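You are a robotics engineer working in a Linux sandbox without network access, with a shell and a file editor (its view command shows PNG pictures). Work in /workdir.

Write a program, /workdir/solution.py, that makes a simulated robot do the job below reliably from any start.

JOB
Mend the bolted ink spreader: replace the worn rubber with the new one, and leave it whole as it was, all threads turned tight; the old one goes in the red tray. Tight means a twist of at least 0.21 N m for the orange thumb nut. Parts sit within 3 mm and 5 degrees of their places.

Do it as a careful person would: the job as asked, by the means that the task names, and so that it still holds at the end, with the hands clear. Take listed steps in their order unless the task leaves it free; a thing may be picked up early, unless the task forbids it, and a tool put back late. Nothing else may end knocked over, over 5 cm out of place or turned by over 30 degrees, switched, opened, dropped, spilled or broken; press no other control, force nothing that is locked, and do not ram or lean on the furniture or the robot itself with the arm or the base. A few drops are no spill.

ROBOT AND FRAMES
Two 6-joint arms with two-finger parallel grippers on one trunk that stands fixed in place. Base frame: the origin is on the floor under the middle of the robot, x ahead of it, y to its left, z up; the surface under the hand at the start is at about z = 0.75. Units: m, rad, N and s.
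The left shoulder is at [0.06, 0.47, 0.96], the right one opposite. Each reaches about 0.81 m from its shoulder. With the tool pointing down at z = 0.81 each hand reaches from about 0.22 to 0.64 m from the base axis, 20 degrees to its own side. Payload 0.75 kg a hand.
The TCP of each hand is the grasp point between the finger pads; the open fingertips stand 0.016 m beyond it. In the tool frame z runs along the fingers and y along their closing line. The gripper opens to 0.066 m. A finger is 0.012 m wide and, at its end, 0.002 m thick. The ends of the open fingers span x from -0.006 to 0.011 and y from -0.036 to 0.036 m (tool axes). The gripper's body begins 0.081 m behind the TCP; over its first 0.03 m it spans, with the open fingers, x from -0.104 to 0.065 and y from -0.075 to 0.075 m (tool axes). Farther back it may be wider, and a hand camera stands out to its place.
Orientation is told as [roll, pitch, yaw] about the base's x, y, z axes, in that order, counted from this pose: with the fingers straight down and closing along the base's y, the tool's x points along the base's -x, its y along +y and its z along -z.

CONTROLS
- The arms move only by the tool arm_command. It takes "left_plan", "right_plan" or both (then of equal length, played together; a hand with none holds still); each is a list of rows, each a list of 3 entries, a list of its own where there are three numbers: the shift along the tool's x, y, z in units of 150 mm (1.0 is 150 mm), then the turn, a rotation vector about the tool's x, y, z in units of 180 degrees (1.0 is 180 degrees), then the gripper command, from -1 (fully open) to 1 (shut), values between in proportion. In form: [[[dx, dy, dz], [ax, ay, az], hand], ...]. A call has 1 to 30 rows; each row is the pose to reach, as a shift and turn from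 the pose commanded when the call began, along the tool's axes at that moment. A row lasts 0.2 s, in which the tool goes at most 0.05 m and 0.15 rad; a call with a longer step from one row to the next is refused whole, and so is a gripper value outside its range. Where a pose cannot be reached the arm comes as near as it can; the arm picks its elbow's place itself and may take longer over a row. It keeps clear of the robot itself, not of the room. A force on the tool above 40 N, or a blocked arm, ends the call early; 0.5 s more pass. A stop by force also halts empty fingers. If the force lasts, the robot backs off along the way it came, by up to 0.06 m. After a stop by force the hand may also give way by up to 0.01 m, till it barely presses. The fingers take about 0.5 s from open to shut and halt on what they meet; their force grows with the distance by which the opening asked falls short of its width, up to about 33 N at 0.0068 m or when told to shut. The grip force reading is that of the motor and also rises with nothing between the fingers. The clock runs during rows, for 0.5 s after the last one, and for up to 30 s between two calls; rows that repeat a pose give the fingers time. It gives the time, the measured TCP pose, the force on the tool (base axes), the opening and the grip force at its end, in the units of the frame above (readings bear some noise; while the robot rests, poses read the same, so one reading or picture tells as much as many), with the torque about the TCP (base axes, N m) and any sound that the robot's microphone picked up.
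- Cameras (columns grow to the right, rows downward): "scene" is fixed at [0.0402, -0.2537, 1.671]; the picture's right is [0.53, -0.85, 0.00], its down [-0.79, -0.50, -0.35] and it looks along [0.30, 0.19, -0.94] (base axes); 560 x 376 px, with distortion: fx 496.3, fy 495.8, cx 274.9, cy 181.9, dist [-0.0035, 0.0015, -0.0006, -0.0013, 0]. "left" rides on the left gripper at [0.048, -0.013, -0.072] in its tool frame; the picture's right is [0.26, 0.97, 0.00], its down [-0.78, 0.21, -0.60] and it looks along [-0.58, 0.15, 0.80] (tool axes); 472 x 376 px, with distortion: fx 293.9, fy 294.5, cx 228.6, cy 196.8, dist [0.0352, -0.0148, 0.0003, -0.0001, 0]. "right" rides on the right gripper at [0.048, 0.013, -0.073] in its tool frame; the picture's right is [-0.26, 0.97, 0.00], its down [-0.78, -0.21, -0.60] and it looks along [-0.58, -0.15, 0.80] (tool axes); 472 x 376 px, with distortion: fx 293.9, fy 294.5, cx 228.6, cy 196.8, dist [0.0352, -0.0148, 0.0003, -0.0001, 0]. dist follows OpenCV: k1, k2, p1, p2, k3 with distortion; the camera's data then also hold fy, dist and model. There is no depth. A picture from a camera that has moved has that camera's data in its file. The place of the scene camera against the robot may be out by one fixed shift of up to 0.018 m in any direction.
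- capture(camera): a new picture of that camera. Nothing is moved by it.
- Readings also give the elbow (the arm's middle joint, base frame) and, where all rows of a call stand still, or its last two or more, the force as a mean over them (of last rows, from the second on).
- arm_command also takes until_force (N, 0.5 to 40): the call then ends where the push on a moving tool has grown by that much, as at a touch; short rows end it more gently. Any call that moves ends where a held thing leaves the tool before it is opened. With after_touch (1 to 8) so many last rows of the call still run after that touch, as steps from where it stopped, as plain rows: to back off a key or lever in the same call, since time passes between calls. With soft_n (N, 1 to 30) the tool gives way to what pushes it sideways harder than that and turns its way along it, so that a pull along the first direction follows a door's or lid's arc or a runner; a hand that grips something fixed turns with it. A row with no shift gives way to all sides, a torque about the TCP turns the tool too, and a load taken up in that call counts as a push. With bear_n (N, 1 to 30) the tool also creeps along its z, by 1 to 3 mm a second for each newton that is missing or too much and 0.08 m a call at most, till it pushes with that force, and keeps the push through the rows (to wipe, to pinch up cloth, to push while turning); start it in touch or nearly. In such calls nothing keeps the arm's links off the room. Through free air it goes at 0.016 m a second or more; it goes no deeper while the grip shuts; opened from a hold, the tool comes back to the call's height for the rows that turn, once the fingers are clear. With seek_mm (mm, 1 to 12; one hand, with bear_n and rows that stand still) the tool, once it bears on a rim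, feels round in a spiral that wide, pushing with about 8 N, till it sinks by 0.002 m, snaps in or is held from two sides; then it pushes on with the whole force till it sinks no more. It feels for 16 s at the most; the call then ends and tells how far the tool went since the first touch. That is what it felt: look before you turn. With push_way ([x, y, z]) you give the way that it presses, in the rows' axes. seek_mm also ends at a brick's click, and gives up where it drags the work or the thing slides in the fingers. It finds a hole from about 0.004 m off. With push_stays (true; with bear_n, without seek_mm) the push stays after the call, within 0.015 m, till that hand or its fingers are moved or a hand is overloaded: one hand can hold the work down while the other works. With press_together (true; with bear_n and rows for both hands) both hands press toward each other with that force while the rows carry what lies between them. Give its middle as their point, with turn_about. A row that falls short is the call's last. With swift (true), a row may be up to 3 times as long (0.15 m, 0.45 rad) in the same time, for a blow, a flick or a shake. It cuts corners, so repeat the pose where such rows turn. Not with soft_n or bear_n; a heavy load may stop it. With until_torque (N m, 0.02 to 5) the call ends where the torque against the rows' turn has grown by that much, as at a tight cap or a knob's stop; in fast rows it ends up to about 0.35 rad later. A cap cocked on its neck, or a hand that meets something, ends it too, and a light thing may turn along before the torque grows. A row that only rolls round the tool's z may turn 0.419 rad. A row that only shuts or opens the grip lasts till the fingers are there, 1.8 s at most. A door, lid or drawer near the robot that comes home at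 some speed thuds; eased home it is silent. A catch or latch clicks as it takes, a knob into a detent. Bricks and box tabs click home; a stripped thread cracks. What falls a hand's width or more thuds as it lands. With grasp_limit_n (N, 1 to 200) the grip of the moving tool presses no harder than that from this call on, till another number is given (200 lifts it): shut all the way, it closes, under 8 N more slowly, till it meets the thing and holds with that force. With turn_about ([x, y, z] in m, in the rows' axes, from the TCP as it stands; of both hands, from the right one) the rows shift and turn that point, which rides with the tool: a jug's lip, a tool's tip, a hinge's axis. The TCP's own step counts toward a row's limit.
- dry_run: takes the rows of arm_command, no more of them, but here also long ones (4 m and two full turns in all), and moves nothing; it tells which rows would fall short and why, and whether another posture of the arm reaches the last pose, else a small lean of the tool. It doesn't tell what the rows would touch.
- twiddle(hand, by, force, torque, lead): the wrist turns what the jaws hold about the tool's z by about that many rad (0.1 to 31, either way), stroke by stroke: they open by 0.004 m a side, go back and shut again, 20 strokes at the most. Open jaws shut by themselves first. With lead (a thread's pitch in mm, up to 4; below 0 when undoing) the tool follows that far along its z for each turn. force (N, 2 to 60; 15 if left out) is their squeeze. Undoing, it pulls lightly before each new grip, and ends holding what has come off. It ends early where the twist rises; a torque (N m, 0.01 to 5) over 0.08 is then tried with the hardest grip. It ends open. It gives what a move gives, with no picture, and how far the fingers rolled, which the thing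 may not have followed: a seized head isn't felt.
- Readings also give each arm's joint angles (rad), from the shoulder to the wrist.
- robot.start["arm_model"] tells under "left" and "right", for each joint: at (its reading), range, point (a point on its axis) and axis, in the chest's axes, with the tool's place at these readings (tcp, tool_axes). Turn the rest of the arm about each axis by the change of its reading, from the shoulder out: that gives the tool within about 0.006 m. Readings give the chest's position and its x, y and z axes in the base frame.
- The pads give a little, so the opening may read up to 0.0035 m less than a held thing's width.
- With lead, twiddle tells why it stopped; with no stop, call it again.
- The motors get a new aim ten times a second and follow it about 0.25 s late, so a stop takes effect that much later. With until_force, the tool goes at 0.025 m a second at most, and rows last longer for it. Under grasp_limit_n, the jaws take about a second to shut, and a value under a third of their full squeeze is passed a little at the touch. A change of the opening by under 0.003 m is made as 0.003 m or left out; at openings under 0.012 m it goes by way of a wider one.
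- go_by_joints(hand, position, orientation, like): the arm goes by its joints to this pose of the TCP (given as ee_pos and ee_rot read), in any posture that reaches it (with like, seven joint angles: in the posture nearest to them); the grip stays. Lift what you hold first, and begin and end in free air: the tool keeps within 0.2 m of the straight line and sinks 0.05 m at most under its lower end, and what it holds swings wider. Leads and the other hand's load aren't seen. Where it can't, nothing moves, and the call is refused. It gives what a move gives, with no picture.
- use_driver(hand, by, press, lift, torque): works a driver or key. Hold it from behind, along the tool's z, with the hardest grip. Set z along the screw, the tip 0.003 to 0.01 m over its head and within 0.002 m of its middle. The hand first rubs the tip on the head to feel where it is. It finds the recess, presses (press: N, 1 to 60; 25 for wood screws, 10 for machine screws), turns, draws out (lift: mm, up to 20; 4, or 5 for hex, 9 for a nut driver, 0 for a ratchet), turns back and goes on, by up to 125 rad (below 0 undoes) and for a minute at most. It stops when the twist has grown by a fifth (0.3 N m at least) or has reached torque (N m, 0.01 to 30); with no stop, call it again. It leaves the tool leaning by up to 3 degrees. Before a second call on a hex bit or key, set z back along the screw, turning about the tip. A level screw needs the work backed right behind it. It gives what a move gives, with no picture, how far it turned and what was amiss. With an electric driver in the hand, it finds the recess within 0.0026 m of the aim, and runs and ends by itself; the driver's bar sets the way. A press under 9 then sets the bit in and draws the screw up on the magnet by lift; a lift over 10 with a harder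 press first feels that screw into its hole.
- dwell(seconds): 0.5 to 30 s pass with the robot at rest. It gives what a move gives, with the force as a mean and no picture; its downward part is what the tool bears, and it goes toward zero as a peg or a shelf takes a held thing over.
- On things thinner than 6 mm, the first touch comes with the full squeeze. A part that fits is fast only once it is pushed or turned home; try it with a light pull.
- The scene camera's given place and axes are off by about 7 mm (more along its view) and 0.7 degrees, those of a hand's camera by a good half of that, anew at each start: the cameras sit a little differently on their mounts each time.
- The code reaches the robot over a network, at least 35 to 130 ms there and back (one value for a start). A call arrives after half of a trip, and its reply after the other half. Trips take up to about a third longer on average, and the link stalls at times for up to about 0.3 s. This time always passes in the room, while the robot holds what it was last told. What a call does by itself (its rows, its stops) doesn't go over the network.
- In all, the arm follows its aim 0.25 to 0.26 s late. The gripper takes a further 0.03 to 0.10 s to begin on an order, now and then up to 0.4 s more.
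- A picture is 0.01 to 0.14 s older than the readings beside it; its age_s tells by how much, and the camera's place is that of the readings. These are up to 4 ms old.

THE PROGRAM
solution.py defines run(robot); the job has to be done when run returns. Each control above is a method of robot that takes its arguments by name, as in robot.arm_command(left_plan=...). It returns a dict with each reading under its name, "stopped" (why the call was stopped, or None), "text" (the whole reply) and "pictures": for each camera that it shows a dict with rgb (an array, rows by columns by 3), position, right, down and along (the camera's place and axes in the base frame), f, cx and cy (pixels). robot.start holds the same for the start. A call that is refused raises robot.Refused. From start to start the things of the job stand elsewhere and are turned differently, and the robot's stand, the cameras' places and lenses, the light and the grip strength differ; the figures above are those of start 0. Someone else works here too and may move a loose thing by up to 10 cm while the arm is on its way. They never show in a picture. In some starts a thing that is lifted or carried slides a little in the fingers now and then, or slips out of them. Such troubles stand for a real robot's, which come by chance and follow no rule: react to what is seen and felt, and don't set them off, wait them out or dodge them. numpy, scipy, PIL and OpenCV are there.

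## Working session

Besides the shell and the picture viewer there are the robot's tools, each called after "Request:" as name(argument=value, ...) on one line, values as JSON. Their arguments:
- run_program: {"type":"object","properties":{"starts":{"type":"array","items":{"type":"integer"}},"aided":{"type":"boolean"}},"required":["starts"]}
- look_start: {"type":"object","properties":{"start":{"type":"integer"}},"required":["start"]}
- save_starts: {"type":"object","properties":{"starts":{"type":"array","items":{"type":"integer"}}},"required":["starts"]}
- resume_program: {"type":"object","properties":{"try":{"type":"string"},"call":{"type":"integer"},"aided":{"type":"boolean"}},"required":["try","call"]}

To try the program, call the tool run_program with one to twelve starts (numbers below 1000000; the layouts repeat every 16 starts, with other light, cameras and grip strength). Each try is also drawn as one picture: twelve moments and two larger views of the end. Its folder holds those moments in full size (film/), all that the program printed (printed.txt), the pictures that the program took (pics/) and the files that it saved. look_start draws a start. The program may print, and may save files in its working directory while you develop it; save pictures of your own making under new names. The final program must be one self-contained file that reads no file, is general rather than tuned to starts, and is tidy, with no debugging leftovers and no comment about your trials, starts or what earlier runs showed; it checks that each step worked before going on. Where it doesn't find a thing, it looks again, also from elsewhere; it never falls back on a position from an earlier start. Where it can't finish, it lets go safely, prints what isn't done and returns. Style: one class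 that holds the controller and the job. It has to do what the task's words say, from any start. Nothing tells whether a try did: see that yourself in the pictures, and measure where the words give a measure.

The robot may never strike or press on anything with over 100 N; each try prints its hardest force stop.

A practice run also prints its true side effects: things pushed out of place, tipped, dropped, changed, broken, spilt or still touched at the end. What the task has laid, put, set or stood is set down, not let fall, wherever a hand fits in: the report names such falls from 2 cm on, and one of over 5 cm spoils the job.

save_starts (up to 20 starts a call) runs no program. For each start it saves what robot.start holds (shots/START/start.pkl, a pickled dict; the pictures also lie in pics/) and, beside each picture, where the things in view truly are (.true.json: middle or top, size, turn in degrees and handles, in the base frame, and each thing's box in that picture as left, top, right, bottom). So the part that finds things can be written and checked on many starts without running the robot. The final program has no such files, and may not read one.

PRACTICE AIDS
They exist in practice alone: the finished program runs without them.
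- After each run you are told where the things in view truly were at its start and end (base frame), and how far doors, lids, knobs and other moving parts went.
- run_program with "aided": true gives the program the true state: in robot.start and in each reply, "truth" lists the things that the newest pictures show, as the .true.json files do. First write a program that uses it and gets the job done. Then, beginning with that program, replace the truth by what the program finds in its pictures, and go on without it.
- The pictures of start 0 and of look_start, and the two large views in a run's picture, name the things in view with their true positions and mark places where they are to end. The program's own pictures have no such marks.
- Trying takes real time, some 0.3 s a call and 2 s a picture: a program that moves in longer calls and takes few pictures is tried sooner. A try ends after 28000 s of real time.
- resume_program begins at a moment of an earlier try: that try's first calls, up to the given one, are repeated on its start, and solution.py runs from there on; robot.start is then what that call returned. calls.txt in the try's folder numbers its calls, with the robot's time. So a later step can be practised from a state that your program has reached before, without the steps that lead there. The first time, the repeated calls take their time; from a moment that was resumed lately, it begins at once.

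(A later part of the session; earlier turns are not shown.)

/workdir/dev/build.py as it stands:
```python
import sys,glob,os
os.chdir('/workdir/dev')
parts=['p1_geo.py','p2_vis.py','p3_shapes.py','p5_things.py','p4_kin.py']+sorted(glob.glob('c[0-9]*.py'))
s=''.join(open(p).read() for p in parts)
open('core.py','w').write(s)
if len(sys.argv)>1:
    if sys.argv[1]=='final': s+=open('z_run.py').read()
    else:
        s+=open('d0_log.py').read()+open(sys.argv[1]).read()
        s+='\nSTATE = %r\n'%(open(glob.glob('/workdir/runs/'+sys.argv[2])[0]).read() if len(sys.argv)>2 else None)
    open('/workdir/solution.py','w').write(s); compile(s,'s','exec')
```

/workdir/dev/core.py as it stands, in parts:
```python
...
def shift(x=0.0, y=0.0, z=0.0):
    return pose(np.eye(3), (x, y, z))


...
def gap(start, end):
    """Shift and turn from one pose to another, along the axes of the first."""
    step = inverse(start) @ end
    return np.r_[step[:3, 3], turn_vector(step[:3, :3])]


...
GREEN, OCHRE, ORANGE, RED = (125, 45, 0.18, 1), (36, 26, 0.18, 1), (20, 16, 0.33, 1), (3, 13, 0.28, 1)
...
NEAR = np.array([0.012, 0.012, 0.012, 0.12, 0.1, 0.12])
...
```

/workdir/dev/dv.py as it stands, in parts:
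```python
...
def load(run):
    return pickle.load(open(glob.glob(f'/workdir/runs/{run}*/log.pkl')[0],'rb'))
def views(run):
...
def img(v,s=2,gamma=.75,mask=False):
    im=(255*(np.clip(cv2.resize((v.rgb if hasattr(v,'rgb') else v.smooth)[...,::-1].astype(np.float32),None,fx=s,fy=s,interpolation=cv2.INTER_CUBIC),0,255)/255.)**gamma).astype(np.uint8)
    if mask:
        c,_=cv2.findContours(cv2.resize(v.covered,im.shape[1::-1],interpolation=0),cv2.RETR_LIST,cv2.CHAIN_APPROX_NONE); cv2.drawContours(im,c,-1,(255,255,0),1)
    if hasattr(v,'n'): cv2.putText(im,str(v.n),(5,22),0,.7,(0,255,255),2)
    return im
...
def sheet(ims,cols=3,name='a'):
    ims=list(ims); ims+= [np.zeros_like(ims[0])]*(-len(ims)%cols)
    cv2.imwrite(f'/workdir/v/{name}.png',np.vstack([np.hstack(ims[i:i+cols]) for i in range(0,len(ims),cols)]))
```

View /workdir/v/a.png

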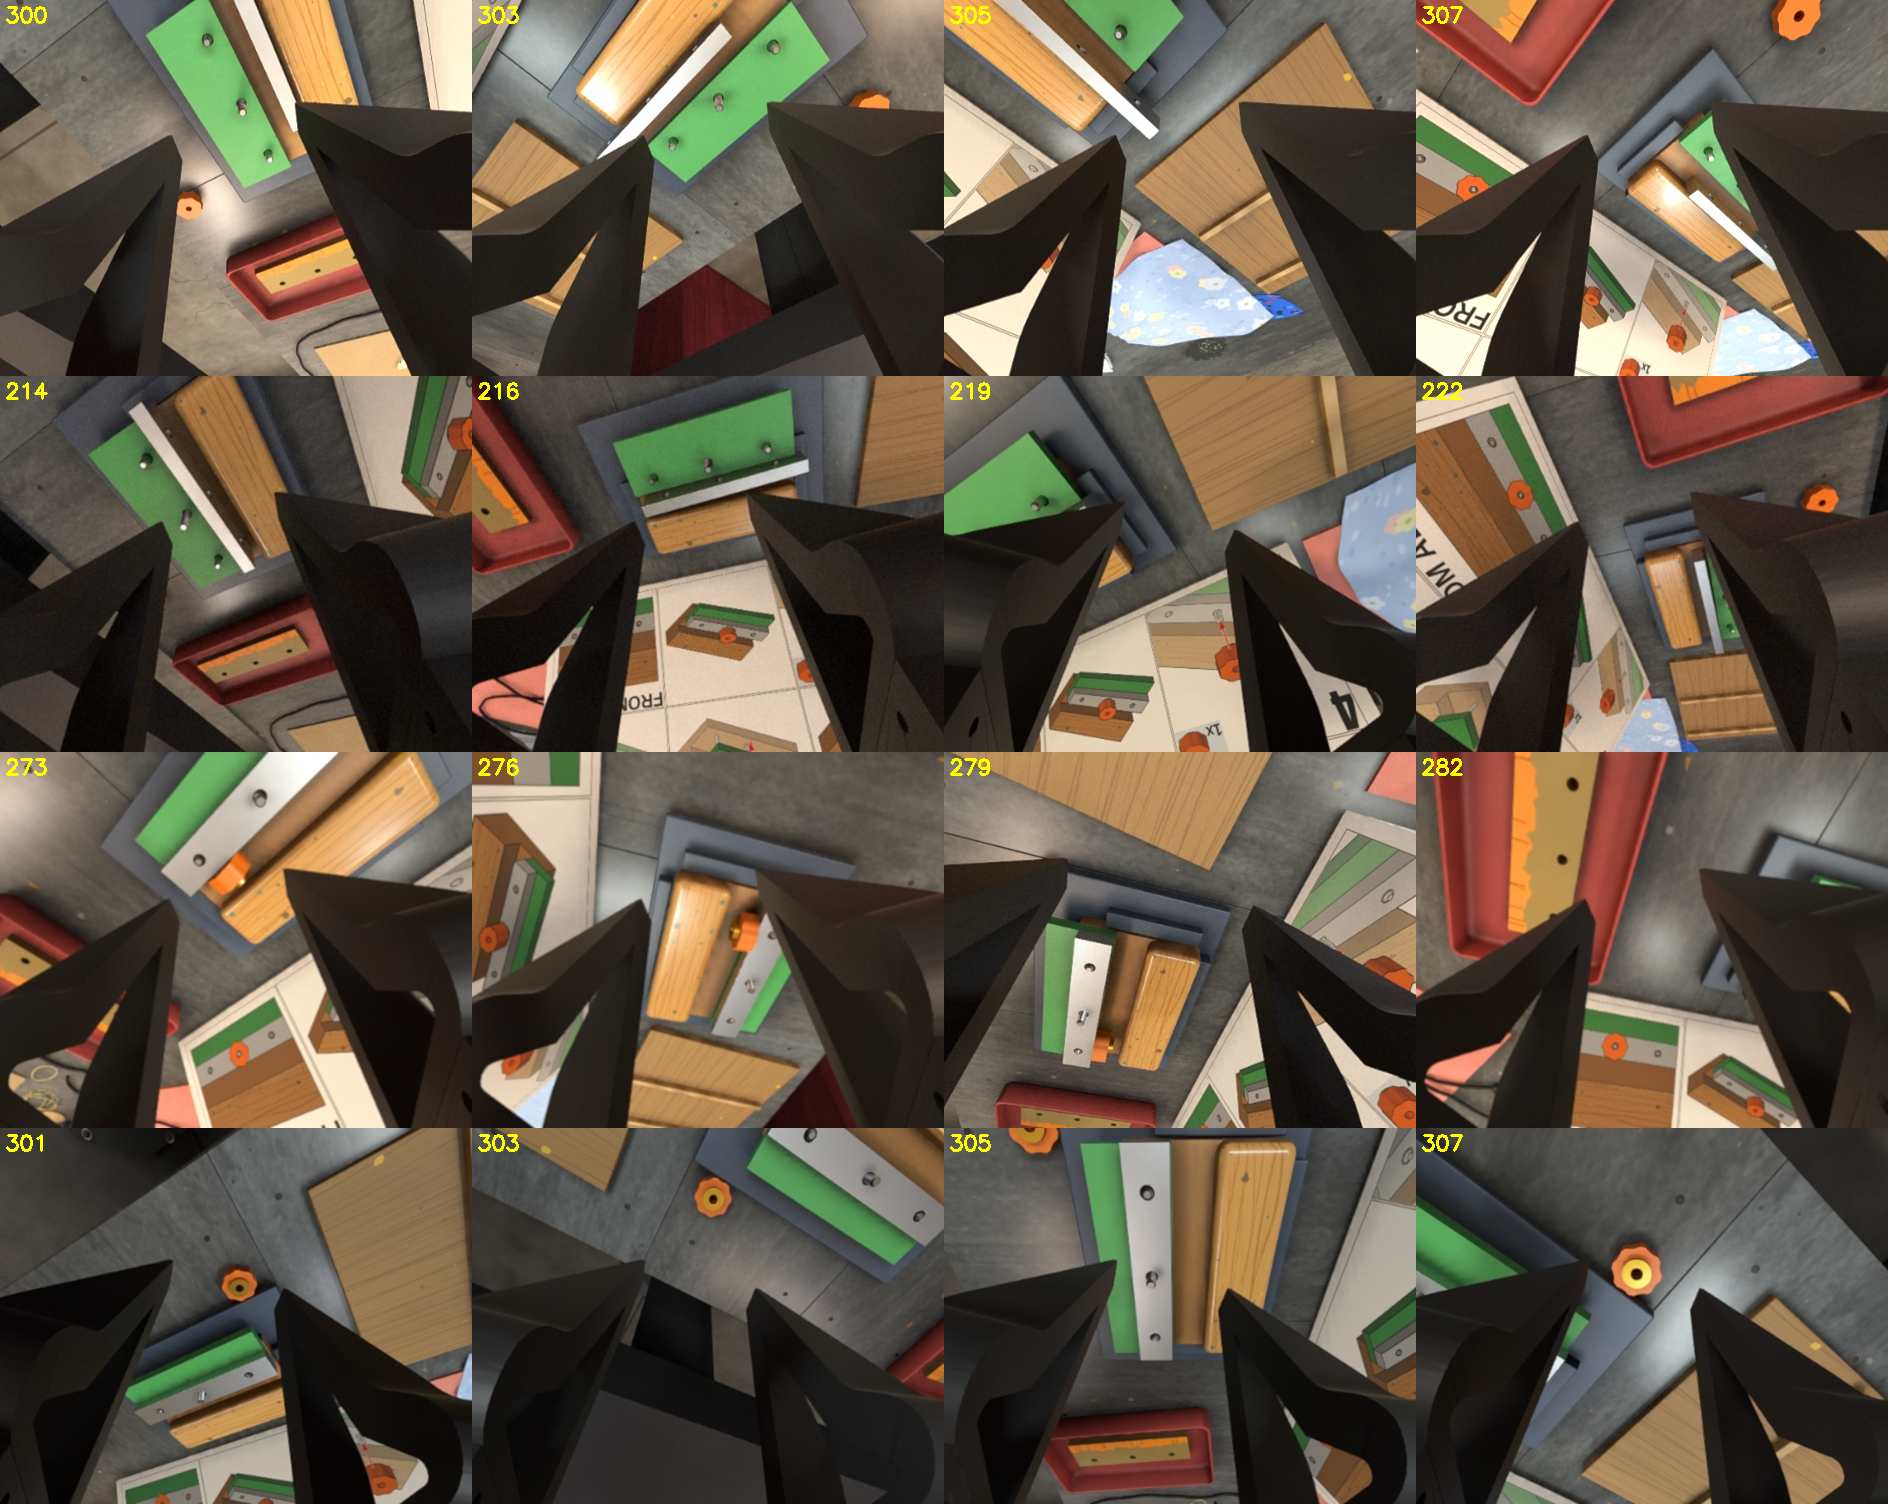

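```bash
cd /workdir; show(){ awk -v a=$2 -v b=$3 '{n=substr($1,2)+0; if(n>=a&&n<=b) print}' runs/$1/dev.txt | sed 's/ M \[.*w / w /; s/array//g' | cut -c1-185; echo; }; show 024_start33 207 249; cd dev; python3 - <<'EOF'
from dv import *
V=views('024_start33'); ns=[n for n in V if 207<n<266]; print(ns)
sheet([img(V[n],1,.8) for n in ns[:8]],4)
EOF
```

```text
[209 379s] move [-73.  -6. 145.] l [-2.28 -0.27 -1.78  8.78  1.62 -2.23] q6 -2.16 F [-1.9  2.5 -0.6] w 40.0 0.1
[210 379s]   sight clamp bar 0.98 0.93 1.00 [-70.39  18.84  -0.15] [-0.1  -1.03  4.62] err [ 0.52  0.84 -0.15] tilt 0
[210 379s] PLAN clamp bar -> spreader ('left', ([ 0. ,  3. , 17.5]), ([ 0.,  0., -1.]), ([-0., -1.,  0.]))
[211 381s] move [-12. -26. 125.] l [-0.18 -0.74 -2.69  1.1   7.37  1.35] q6 -2.08 F [ 0.5 -1.2  0.6] w 40.0 0.1
[212 381s]   sight spreader 0.84 0.76 0.95 [-1.    0.27 -0.24] [ 0.12  0.82 -0.56] err [-0.53 -0.1  -0.38] tilt 0
[213 384s] move [-70.  12.  85.] l [ 0.41 -0.18  2.24 -3.92 -6.52 -1.38] q6 -2.76 F [-0.5  0.2  0.3] w 40.0 0.0
[214 384s]   sight clamp bar 0.97 0.87 1.00 [-70.29  18.63  -0.03] [-0.07 -0.23  4.71] err [ 0.69  0.64 -0.03] tilt 0
[216 388s] move [-71.  22.  31.] l [0.78 0.53 3.24 0.74 0.73 3.3 ] q6 -2.74 F [-3.   4.   0.3] w 40.0 0.0
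[217 389s] settle x1 l [-0.35 -0.32 -1.33  2.6   0.72 -2.18] q6 -2.74 F [-1.7  1.9 -0.3] w 40.0 0.0
[218 390s] move [-71.  22.  17.] l [ 1.53 -2.04 11.04 -7.42 -7.45 17.82] q6 -2.76 F [-6.   8.7 18. ] w 39.1 0.1
[219 392s] arm_command {} STOP: stopped in row 4 (left hand): the force on the tool passed its limit at 42 N (the readings are from after the stop); the commanded pose is now the measur
[219 392s] TROUBLE the left arm was stopped: stopped in row 4 (left hand): the force on the tool passed its limit at 42 N (the readings are from after the stop); the commanded pose is n
[222 396s] move [-70.  19.  86.] l [-0.66  1.26 -3.81  7.97  5.31 -0.43] q6 -2.76 F [ 1.4 -2.4 -0.5] w 52.0 0.1
[224 408s] move [-49.  -3. 145.] l [ 0.16  0.08 -0.11  0.94  2.6  -0.66] q6 2.86 F [ 0.4 -1.   0. ] w 52.0 0.1
[225 408s]   sight clamp bar 0.95 0.86 1.00 [-70.16  18.71  -0.12] [-0.03  0.23  4.65] err [ 0.86  0.71 -0.12] tilt 0
[225 408s] PLAN clamp bar -> spreader ('left', ([ 0. , -3. , 17.5]), ([ 0.,  0., -1.]), ([-0.,  1.,  0.]))
[227 420s] move [ -5. -29. 125.] l [ 0.16 -0.22 -1.37  4.63 -0.6   3.15] q6 -2.34 F [ 3.9 -5.8 -0.3] w 52.0 0.1
[228 420s]   sight spreader 0.80 0.80 1.00 [1.98 0.36 0.09] [ 0.59 -1.84 -0.59] err [ 0.89 -0.3   1.36] tilt 0
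[229 426s] move [-71.  26.  84.] l [ -1.09  -1.59   3.51 -10.16  -0.49  -5.96] q6 0.42 F [ 0.2  0.5 -0.1] w 52.0 0.1
[230 426s]   sight clamp bar 0.96 0.81 1.00 [-70.25  19.65   0.24] [ 0.21 -0.74  4.62] err [0.69 1.62 0.24] tilt 0
[232 430s] move [-70.  17.  32.] l [ 0.82  1.33  0.11  2.67 -1.33  0.98] q6 0.39 F [-2.   1.  -0.5] w 39.8 0.1
[232 430s] settle x0 l [ 0.82  1.33  0.11  2.67 -1.33  0.98] q6 0.39 F [-2.   1.  -0.5] w 39.8 0.1
[233 431s] move [-70.  17.  18.] l [ 1.59 -0.21 10.75 -4.88 -3.29 23.1 ] q6 0.37 F [-6.7 10.  15.3] w 39.3 0.0
[234 433s] arm_command {} STOP: stopped in row 3 (left hand): the force on the tool passed its limit at 44 N (the readings are from after the stop); the commanded pose is now the measur
[234 433s] TROUBLE the left arm was stopped: stopped in row 3 (left hand): the force on the tool passed its limit at 44 N (the readings are from after the stop); the commanded pose is n
[237 437s] move [-69.  16.  87.] l [-0.44  0.8  -3.55 10.52  5.84 -1.45] q6 0.37 F [ 1.4 -1.4 -1. ] w 51.7 0.1
[238 439s] move [-85.  46. 145.] l [ 0.13  1.4   0.83 -4.66 -3.96  0.33] q6 -0.03 F [ 0.9 -1.5 -0.3] w 51.7 0.0
[239 439s]   sight clamp bar 0.94 0.93 1.00 [-70.31  19.47  -0.1 ] [ 0.09 -1.8   4.56] err [ 0.54  1.46 -0.1 ] tilt 0
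[239 439s] PLAN clamp bar -> spreader ('left', ([ 0. , 27. , 17.5]), ([ 0.,  0., -1.]), ([-0.,  1.,  0.]))
[240 442s] move [ -4.  29. 125.] l [ 0.64  1.23 -0.96  1.2   6.86  2.08] q6 0.35 F [-0.1  0.2 -0.8] w 51.7 0.1
[241 442s]   sight spreader 0.74 0.63 1.00 [2.56 0.82 0.36] [ 0.08 -2.7  -0.38] err [-0.04  0.57  2.08] tilt 0
[242 444s] move [-74.  56.  85.] l [-0.67 -3.02  0.24  0.17 -5.82 -1.4 ] q6 0.41 F [ 0.  -0.7 -1.1] w 51.7 0.0
[243 444s]   sight clamp bar 0.95 0.95 1.00 [-69.73  19.73   0.01] [ 0.13 -1.45  4.71] err [1.14 1.71 0.01] tilt 0
[245 448s] move [-73.  47.  32.] l [ 0.58  0.92  0.51 -4.01 -0.06  1.61] q6 0.41 F [ 0.  -0.8 -0.3] w 39.8 0.0
[245 448s] settle x0 l [ 0.58  0.92  0.51 -4.01 -0.06  1.61] q6 0.41 F [ 0.  -0.8 -0.3] w 39.8 0.0
[246 449s] move [-72.  47.  18.] l [ 2.09 -1.23 10.72 -7.39 -3.77 19.1 ] q6 0.39 F [-6.2  7.5 15.3] w 39.1 0.0
[247 451s] settle x1 l [  2.93  -2.41  10.48 -11.64 -11.42  18.66] q6 0.38 F [-6.8  8.9 25.7] w 38.6 0.0
[248 451s]   sight clamp bar 0.96 0.96 1.00 [-69.31  19.62  -0.53] [ 0.02 -1.37  4.75] err [ 1.57  1.61 -0.53] tilt 0
[248 451s] TROUBLE the fingers do not get down beside the clamp bar

[210, 212, 214, 225, 228, 230, 239, 241, 243, 248, 255, 257, 260, 265]
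```

View /workdir/v/a.png

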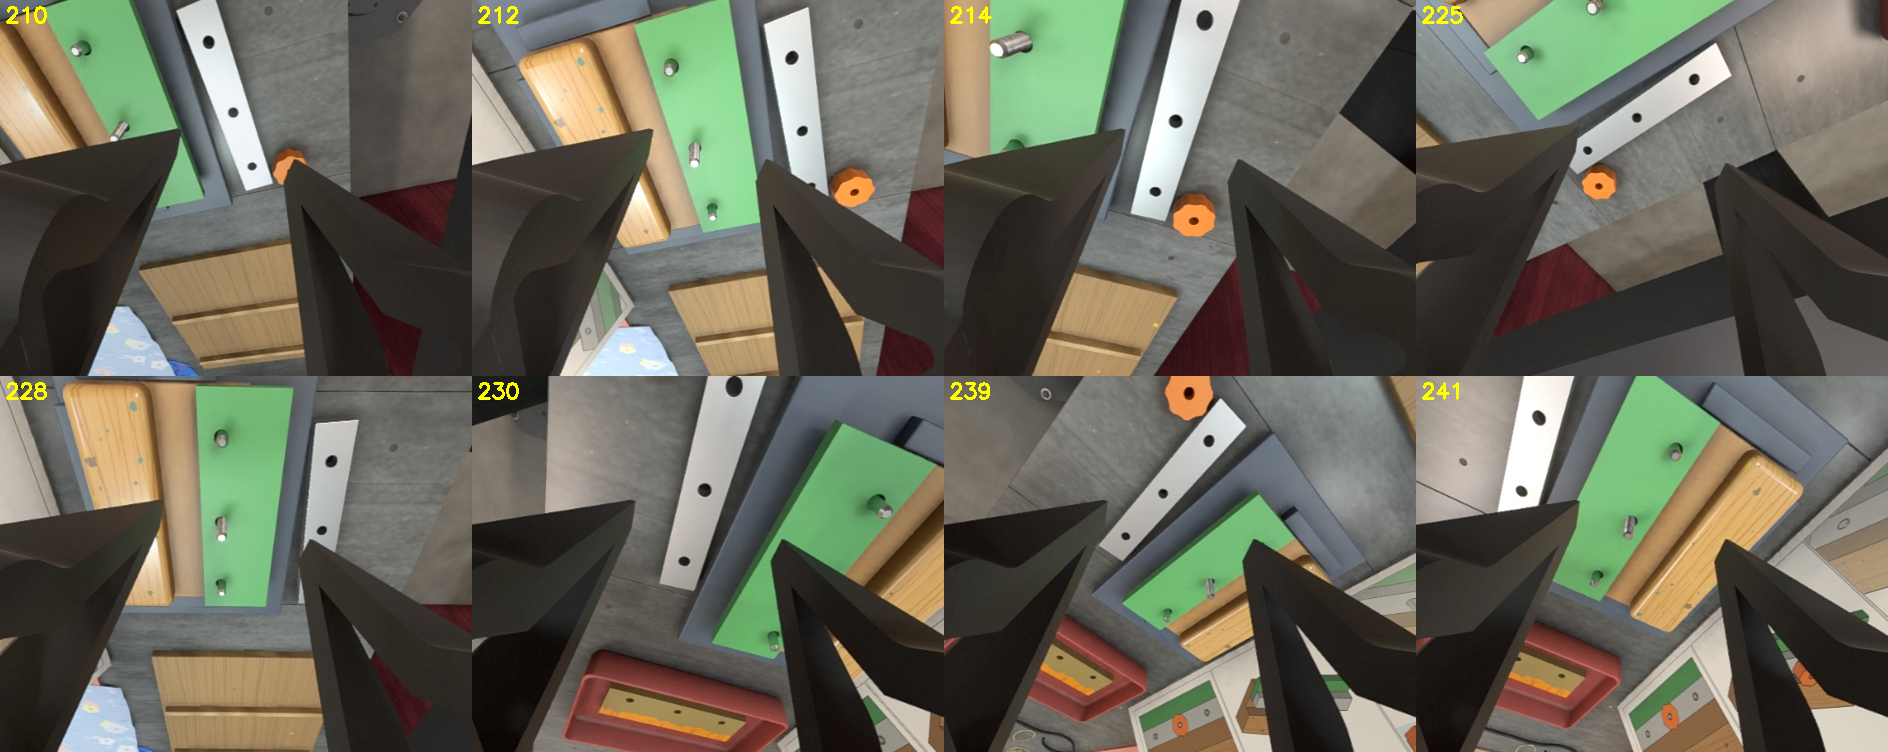

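```bash
cd /workdir/dev; python3 - <<'EOF'
from dv import *
R=[]
for run in sorted(glob.glob('/workdir/runs/017*')+glob.glob('/workdir/runs/02[14]*')):
    F=pickle.load(open(run+'/fits.pkl','rb'))
    for n,shape,frame,doubt,f in F:
        if f and shape.tint==OCHRE and shape.marks.shape[0]>20 and n>25 and np.allclose(doubt,NEAR):
            g=gap(np.eye(4),f[0]); g2=gap(shift(z=.044),f[0]@shift(z=.044))
            R.append([int(run[-11:-8]),int(run[-2:]),n,round(shape.top*1000),f[1]*100,*g[:3]*1e3,*np.degrees(g[3:]),*g2[:2]*1e3])
R=np.array(R); np.set_printoptions(precision=1,suppress=True)
R=R[~((R[:,1]==39)&(R[:,2]>195))]
for top in (25,34,44):
    a=R[R[:,3]==top]; print(top,len(a),'std',a[:,5:].std(0),'max',np.abs(a[:,5:]).max(0))
print(R[np.argsort(-np.abs(R[:,9]))[:10]]); print(R[np.argsort(-np.abs(R[:,11:13]).max(1))[:5]])
EOF
```

```text
25 38 std [0.7 0.5 0.3 0.1 0.7 0.2 0.5 0.5] max [4.  1.1 1.5 0.3 4.2 0.5 1.2 1. ]
34 74 std [1.1 0.8 0.4 0.4 1.1 0.4 0.7 0.7] max [3.  2.3 1.2 1.1 2.7 0.8 1.9 2.4]
44 136 std [1.3 1.2 1.1 0.5 1.2 0.5 0.8 1.1] max [5.3 7.6 8.3 1.6 4.7 1.1 4.6 6.6]
[[ 24.   41.  348.   44.   77.8   3.5   0.   -1.6  -1.6  -4.7  -0.3  -0.1   1.2]
 [ 24.   41.  398.   44.   78.3   2.7  -0.2  -1.3  -1.2  -4.7  -0.2  -0.9   0.8]
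 [ 24.   36.  248.   25.   74.8   4.   -0.1  -0.1  -0.2  -4.2   0.    0.8  -0. ]
 [ 24.   41.  346.   44.   76.8   2.6   0.8   0.1   0.5  -3.6   0.3  -0.1   0.4]
 [ 24.   41.  396.   44.   77.7   1.7   0.6  -0.3   0.6  -3.5   0.3  -0.9   0.1]
 [ 21.   34.  297.   44.   84.7   3.1  -0.7  -1.2   0.4  -3.2   1.1   0.6  -1.1]
 [ 24.   40.  311.   44.   86.6   2.6  -0.6   0.1   0.2  -3.    0.7   0.3  -0.8]
 [ 24.   40.  351.   44.   85.3   2.2  -0.3  -0.6   0.5  -3.    0.8  -0.1  -0.7]
 [ 24.   40.  343.   44.   84.8   2.4  -0.1  -0.5   0.4  -2.9   0.8   0.2  -0.5]
 [ 24.   40.  327.   44.   84.2   2.5  -0.3  -0.6   0.5  -2.9   0.8   0.3  -0.7]]
[[ 17.   20.   67.   44.   90.7  -4.3  -7.4  -7.7  -1.1   1.    0.7  -3.5  -6.6]
 [ 24.   36.   69.   44.   91.7  -5.3  -7.6  -8.3  -1.5   1.    0.4  -4.6  -6.5]
 [ 21.   74.  225.   44.   85.4   2.7   1.2   0.5   0.3  -0.2  -0.2   2.5   1. ]
 [ 21.   59.  223.   34.   75.9   1.9   2.3   0.2  -0.1  -0.8   0.2   1.3   2.4]
 [ 21.   59.   73.   44.   90.4  -2.   -2.6  -3.2  -0.6   0.6   0.7  -1.5  -2.2]]
```

```bash
cd /workdir/dev; python3 build.py final; cd ..; cmp solution.py bak/final_023.py && echo same; wc -l solution.py dev/*.py | tail -60; ls runs | tail -20
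```

```text
same
    34 dev/e6.py
    12 dev/e7.py
    27 dev/e8.py
    37 dev/e9.py
    54 dev/fit0.py
    23 dev/kin.py
    73 dev/p1_geo.py
   247 dev/p2_vis.py
    55 dev/p3_shapes.py
   129 dev/p4_kin.py
   116 dev/p5_things.py
    22 dev/play.py
    11 dev/plot.py
    10 dev/sh.py
    10 dev/t1.py
    36 dev/t10.py
    14 dev/t11.py
    18 dev/t12.py
    22 dev/t13.py
    18 dev/t14.py
    11 dev/t15.py
    19 dev/t16.py
    26 dev/t17.py
    35 dev/t18.py
    16 dev/t19.py
    13 dev/t2.py
    15 dev/t20.py
    19 dev/t21.py
    11 dev/t22.py
     8 dev/t23.py
    36 dev/t24.py
    36 dev/t25.py
     9 dev/t26.py
    16 dev/t27.py
    10 dev/t28.py
    13 dev/t29.py
    20 dev/t3.py
    10 dev/t30.py
    28 dev/t31.py
    22 dev/t32.py
    16 dev/t33.py
     7 dev/t34.py
     6 dev/t35.py
     9 dev/t36.py
     8 dev/t37.py
    26 dev/t38.py
    22 dev/t39.py
    34 dev/t4.py
    12 dev/t40.py
    22 dev/t41.py
    19 dev/t42.py
    42 dev/t5.py
    14 dev/t6.py
    14 dev/t6b.py
    11 dev/t7.py
    24 dev/t8.py
    10 dev/t9.py
    31 dev/tools.py
     4 dev/z_run.py
  5605 total
023_start102
023_start103
023_start104
023_start105
023_start106
023_start107
023_start108
023_start109
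023_start110
023_start111
024_start32
024_start33
024_start35
024_start36
024_start37
024_start40
024_start41
024_start42
024_start43
024_start44
```

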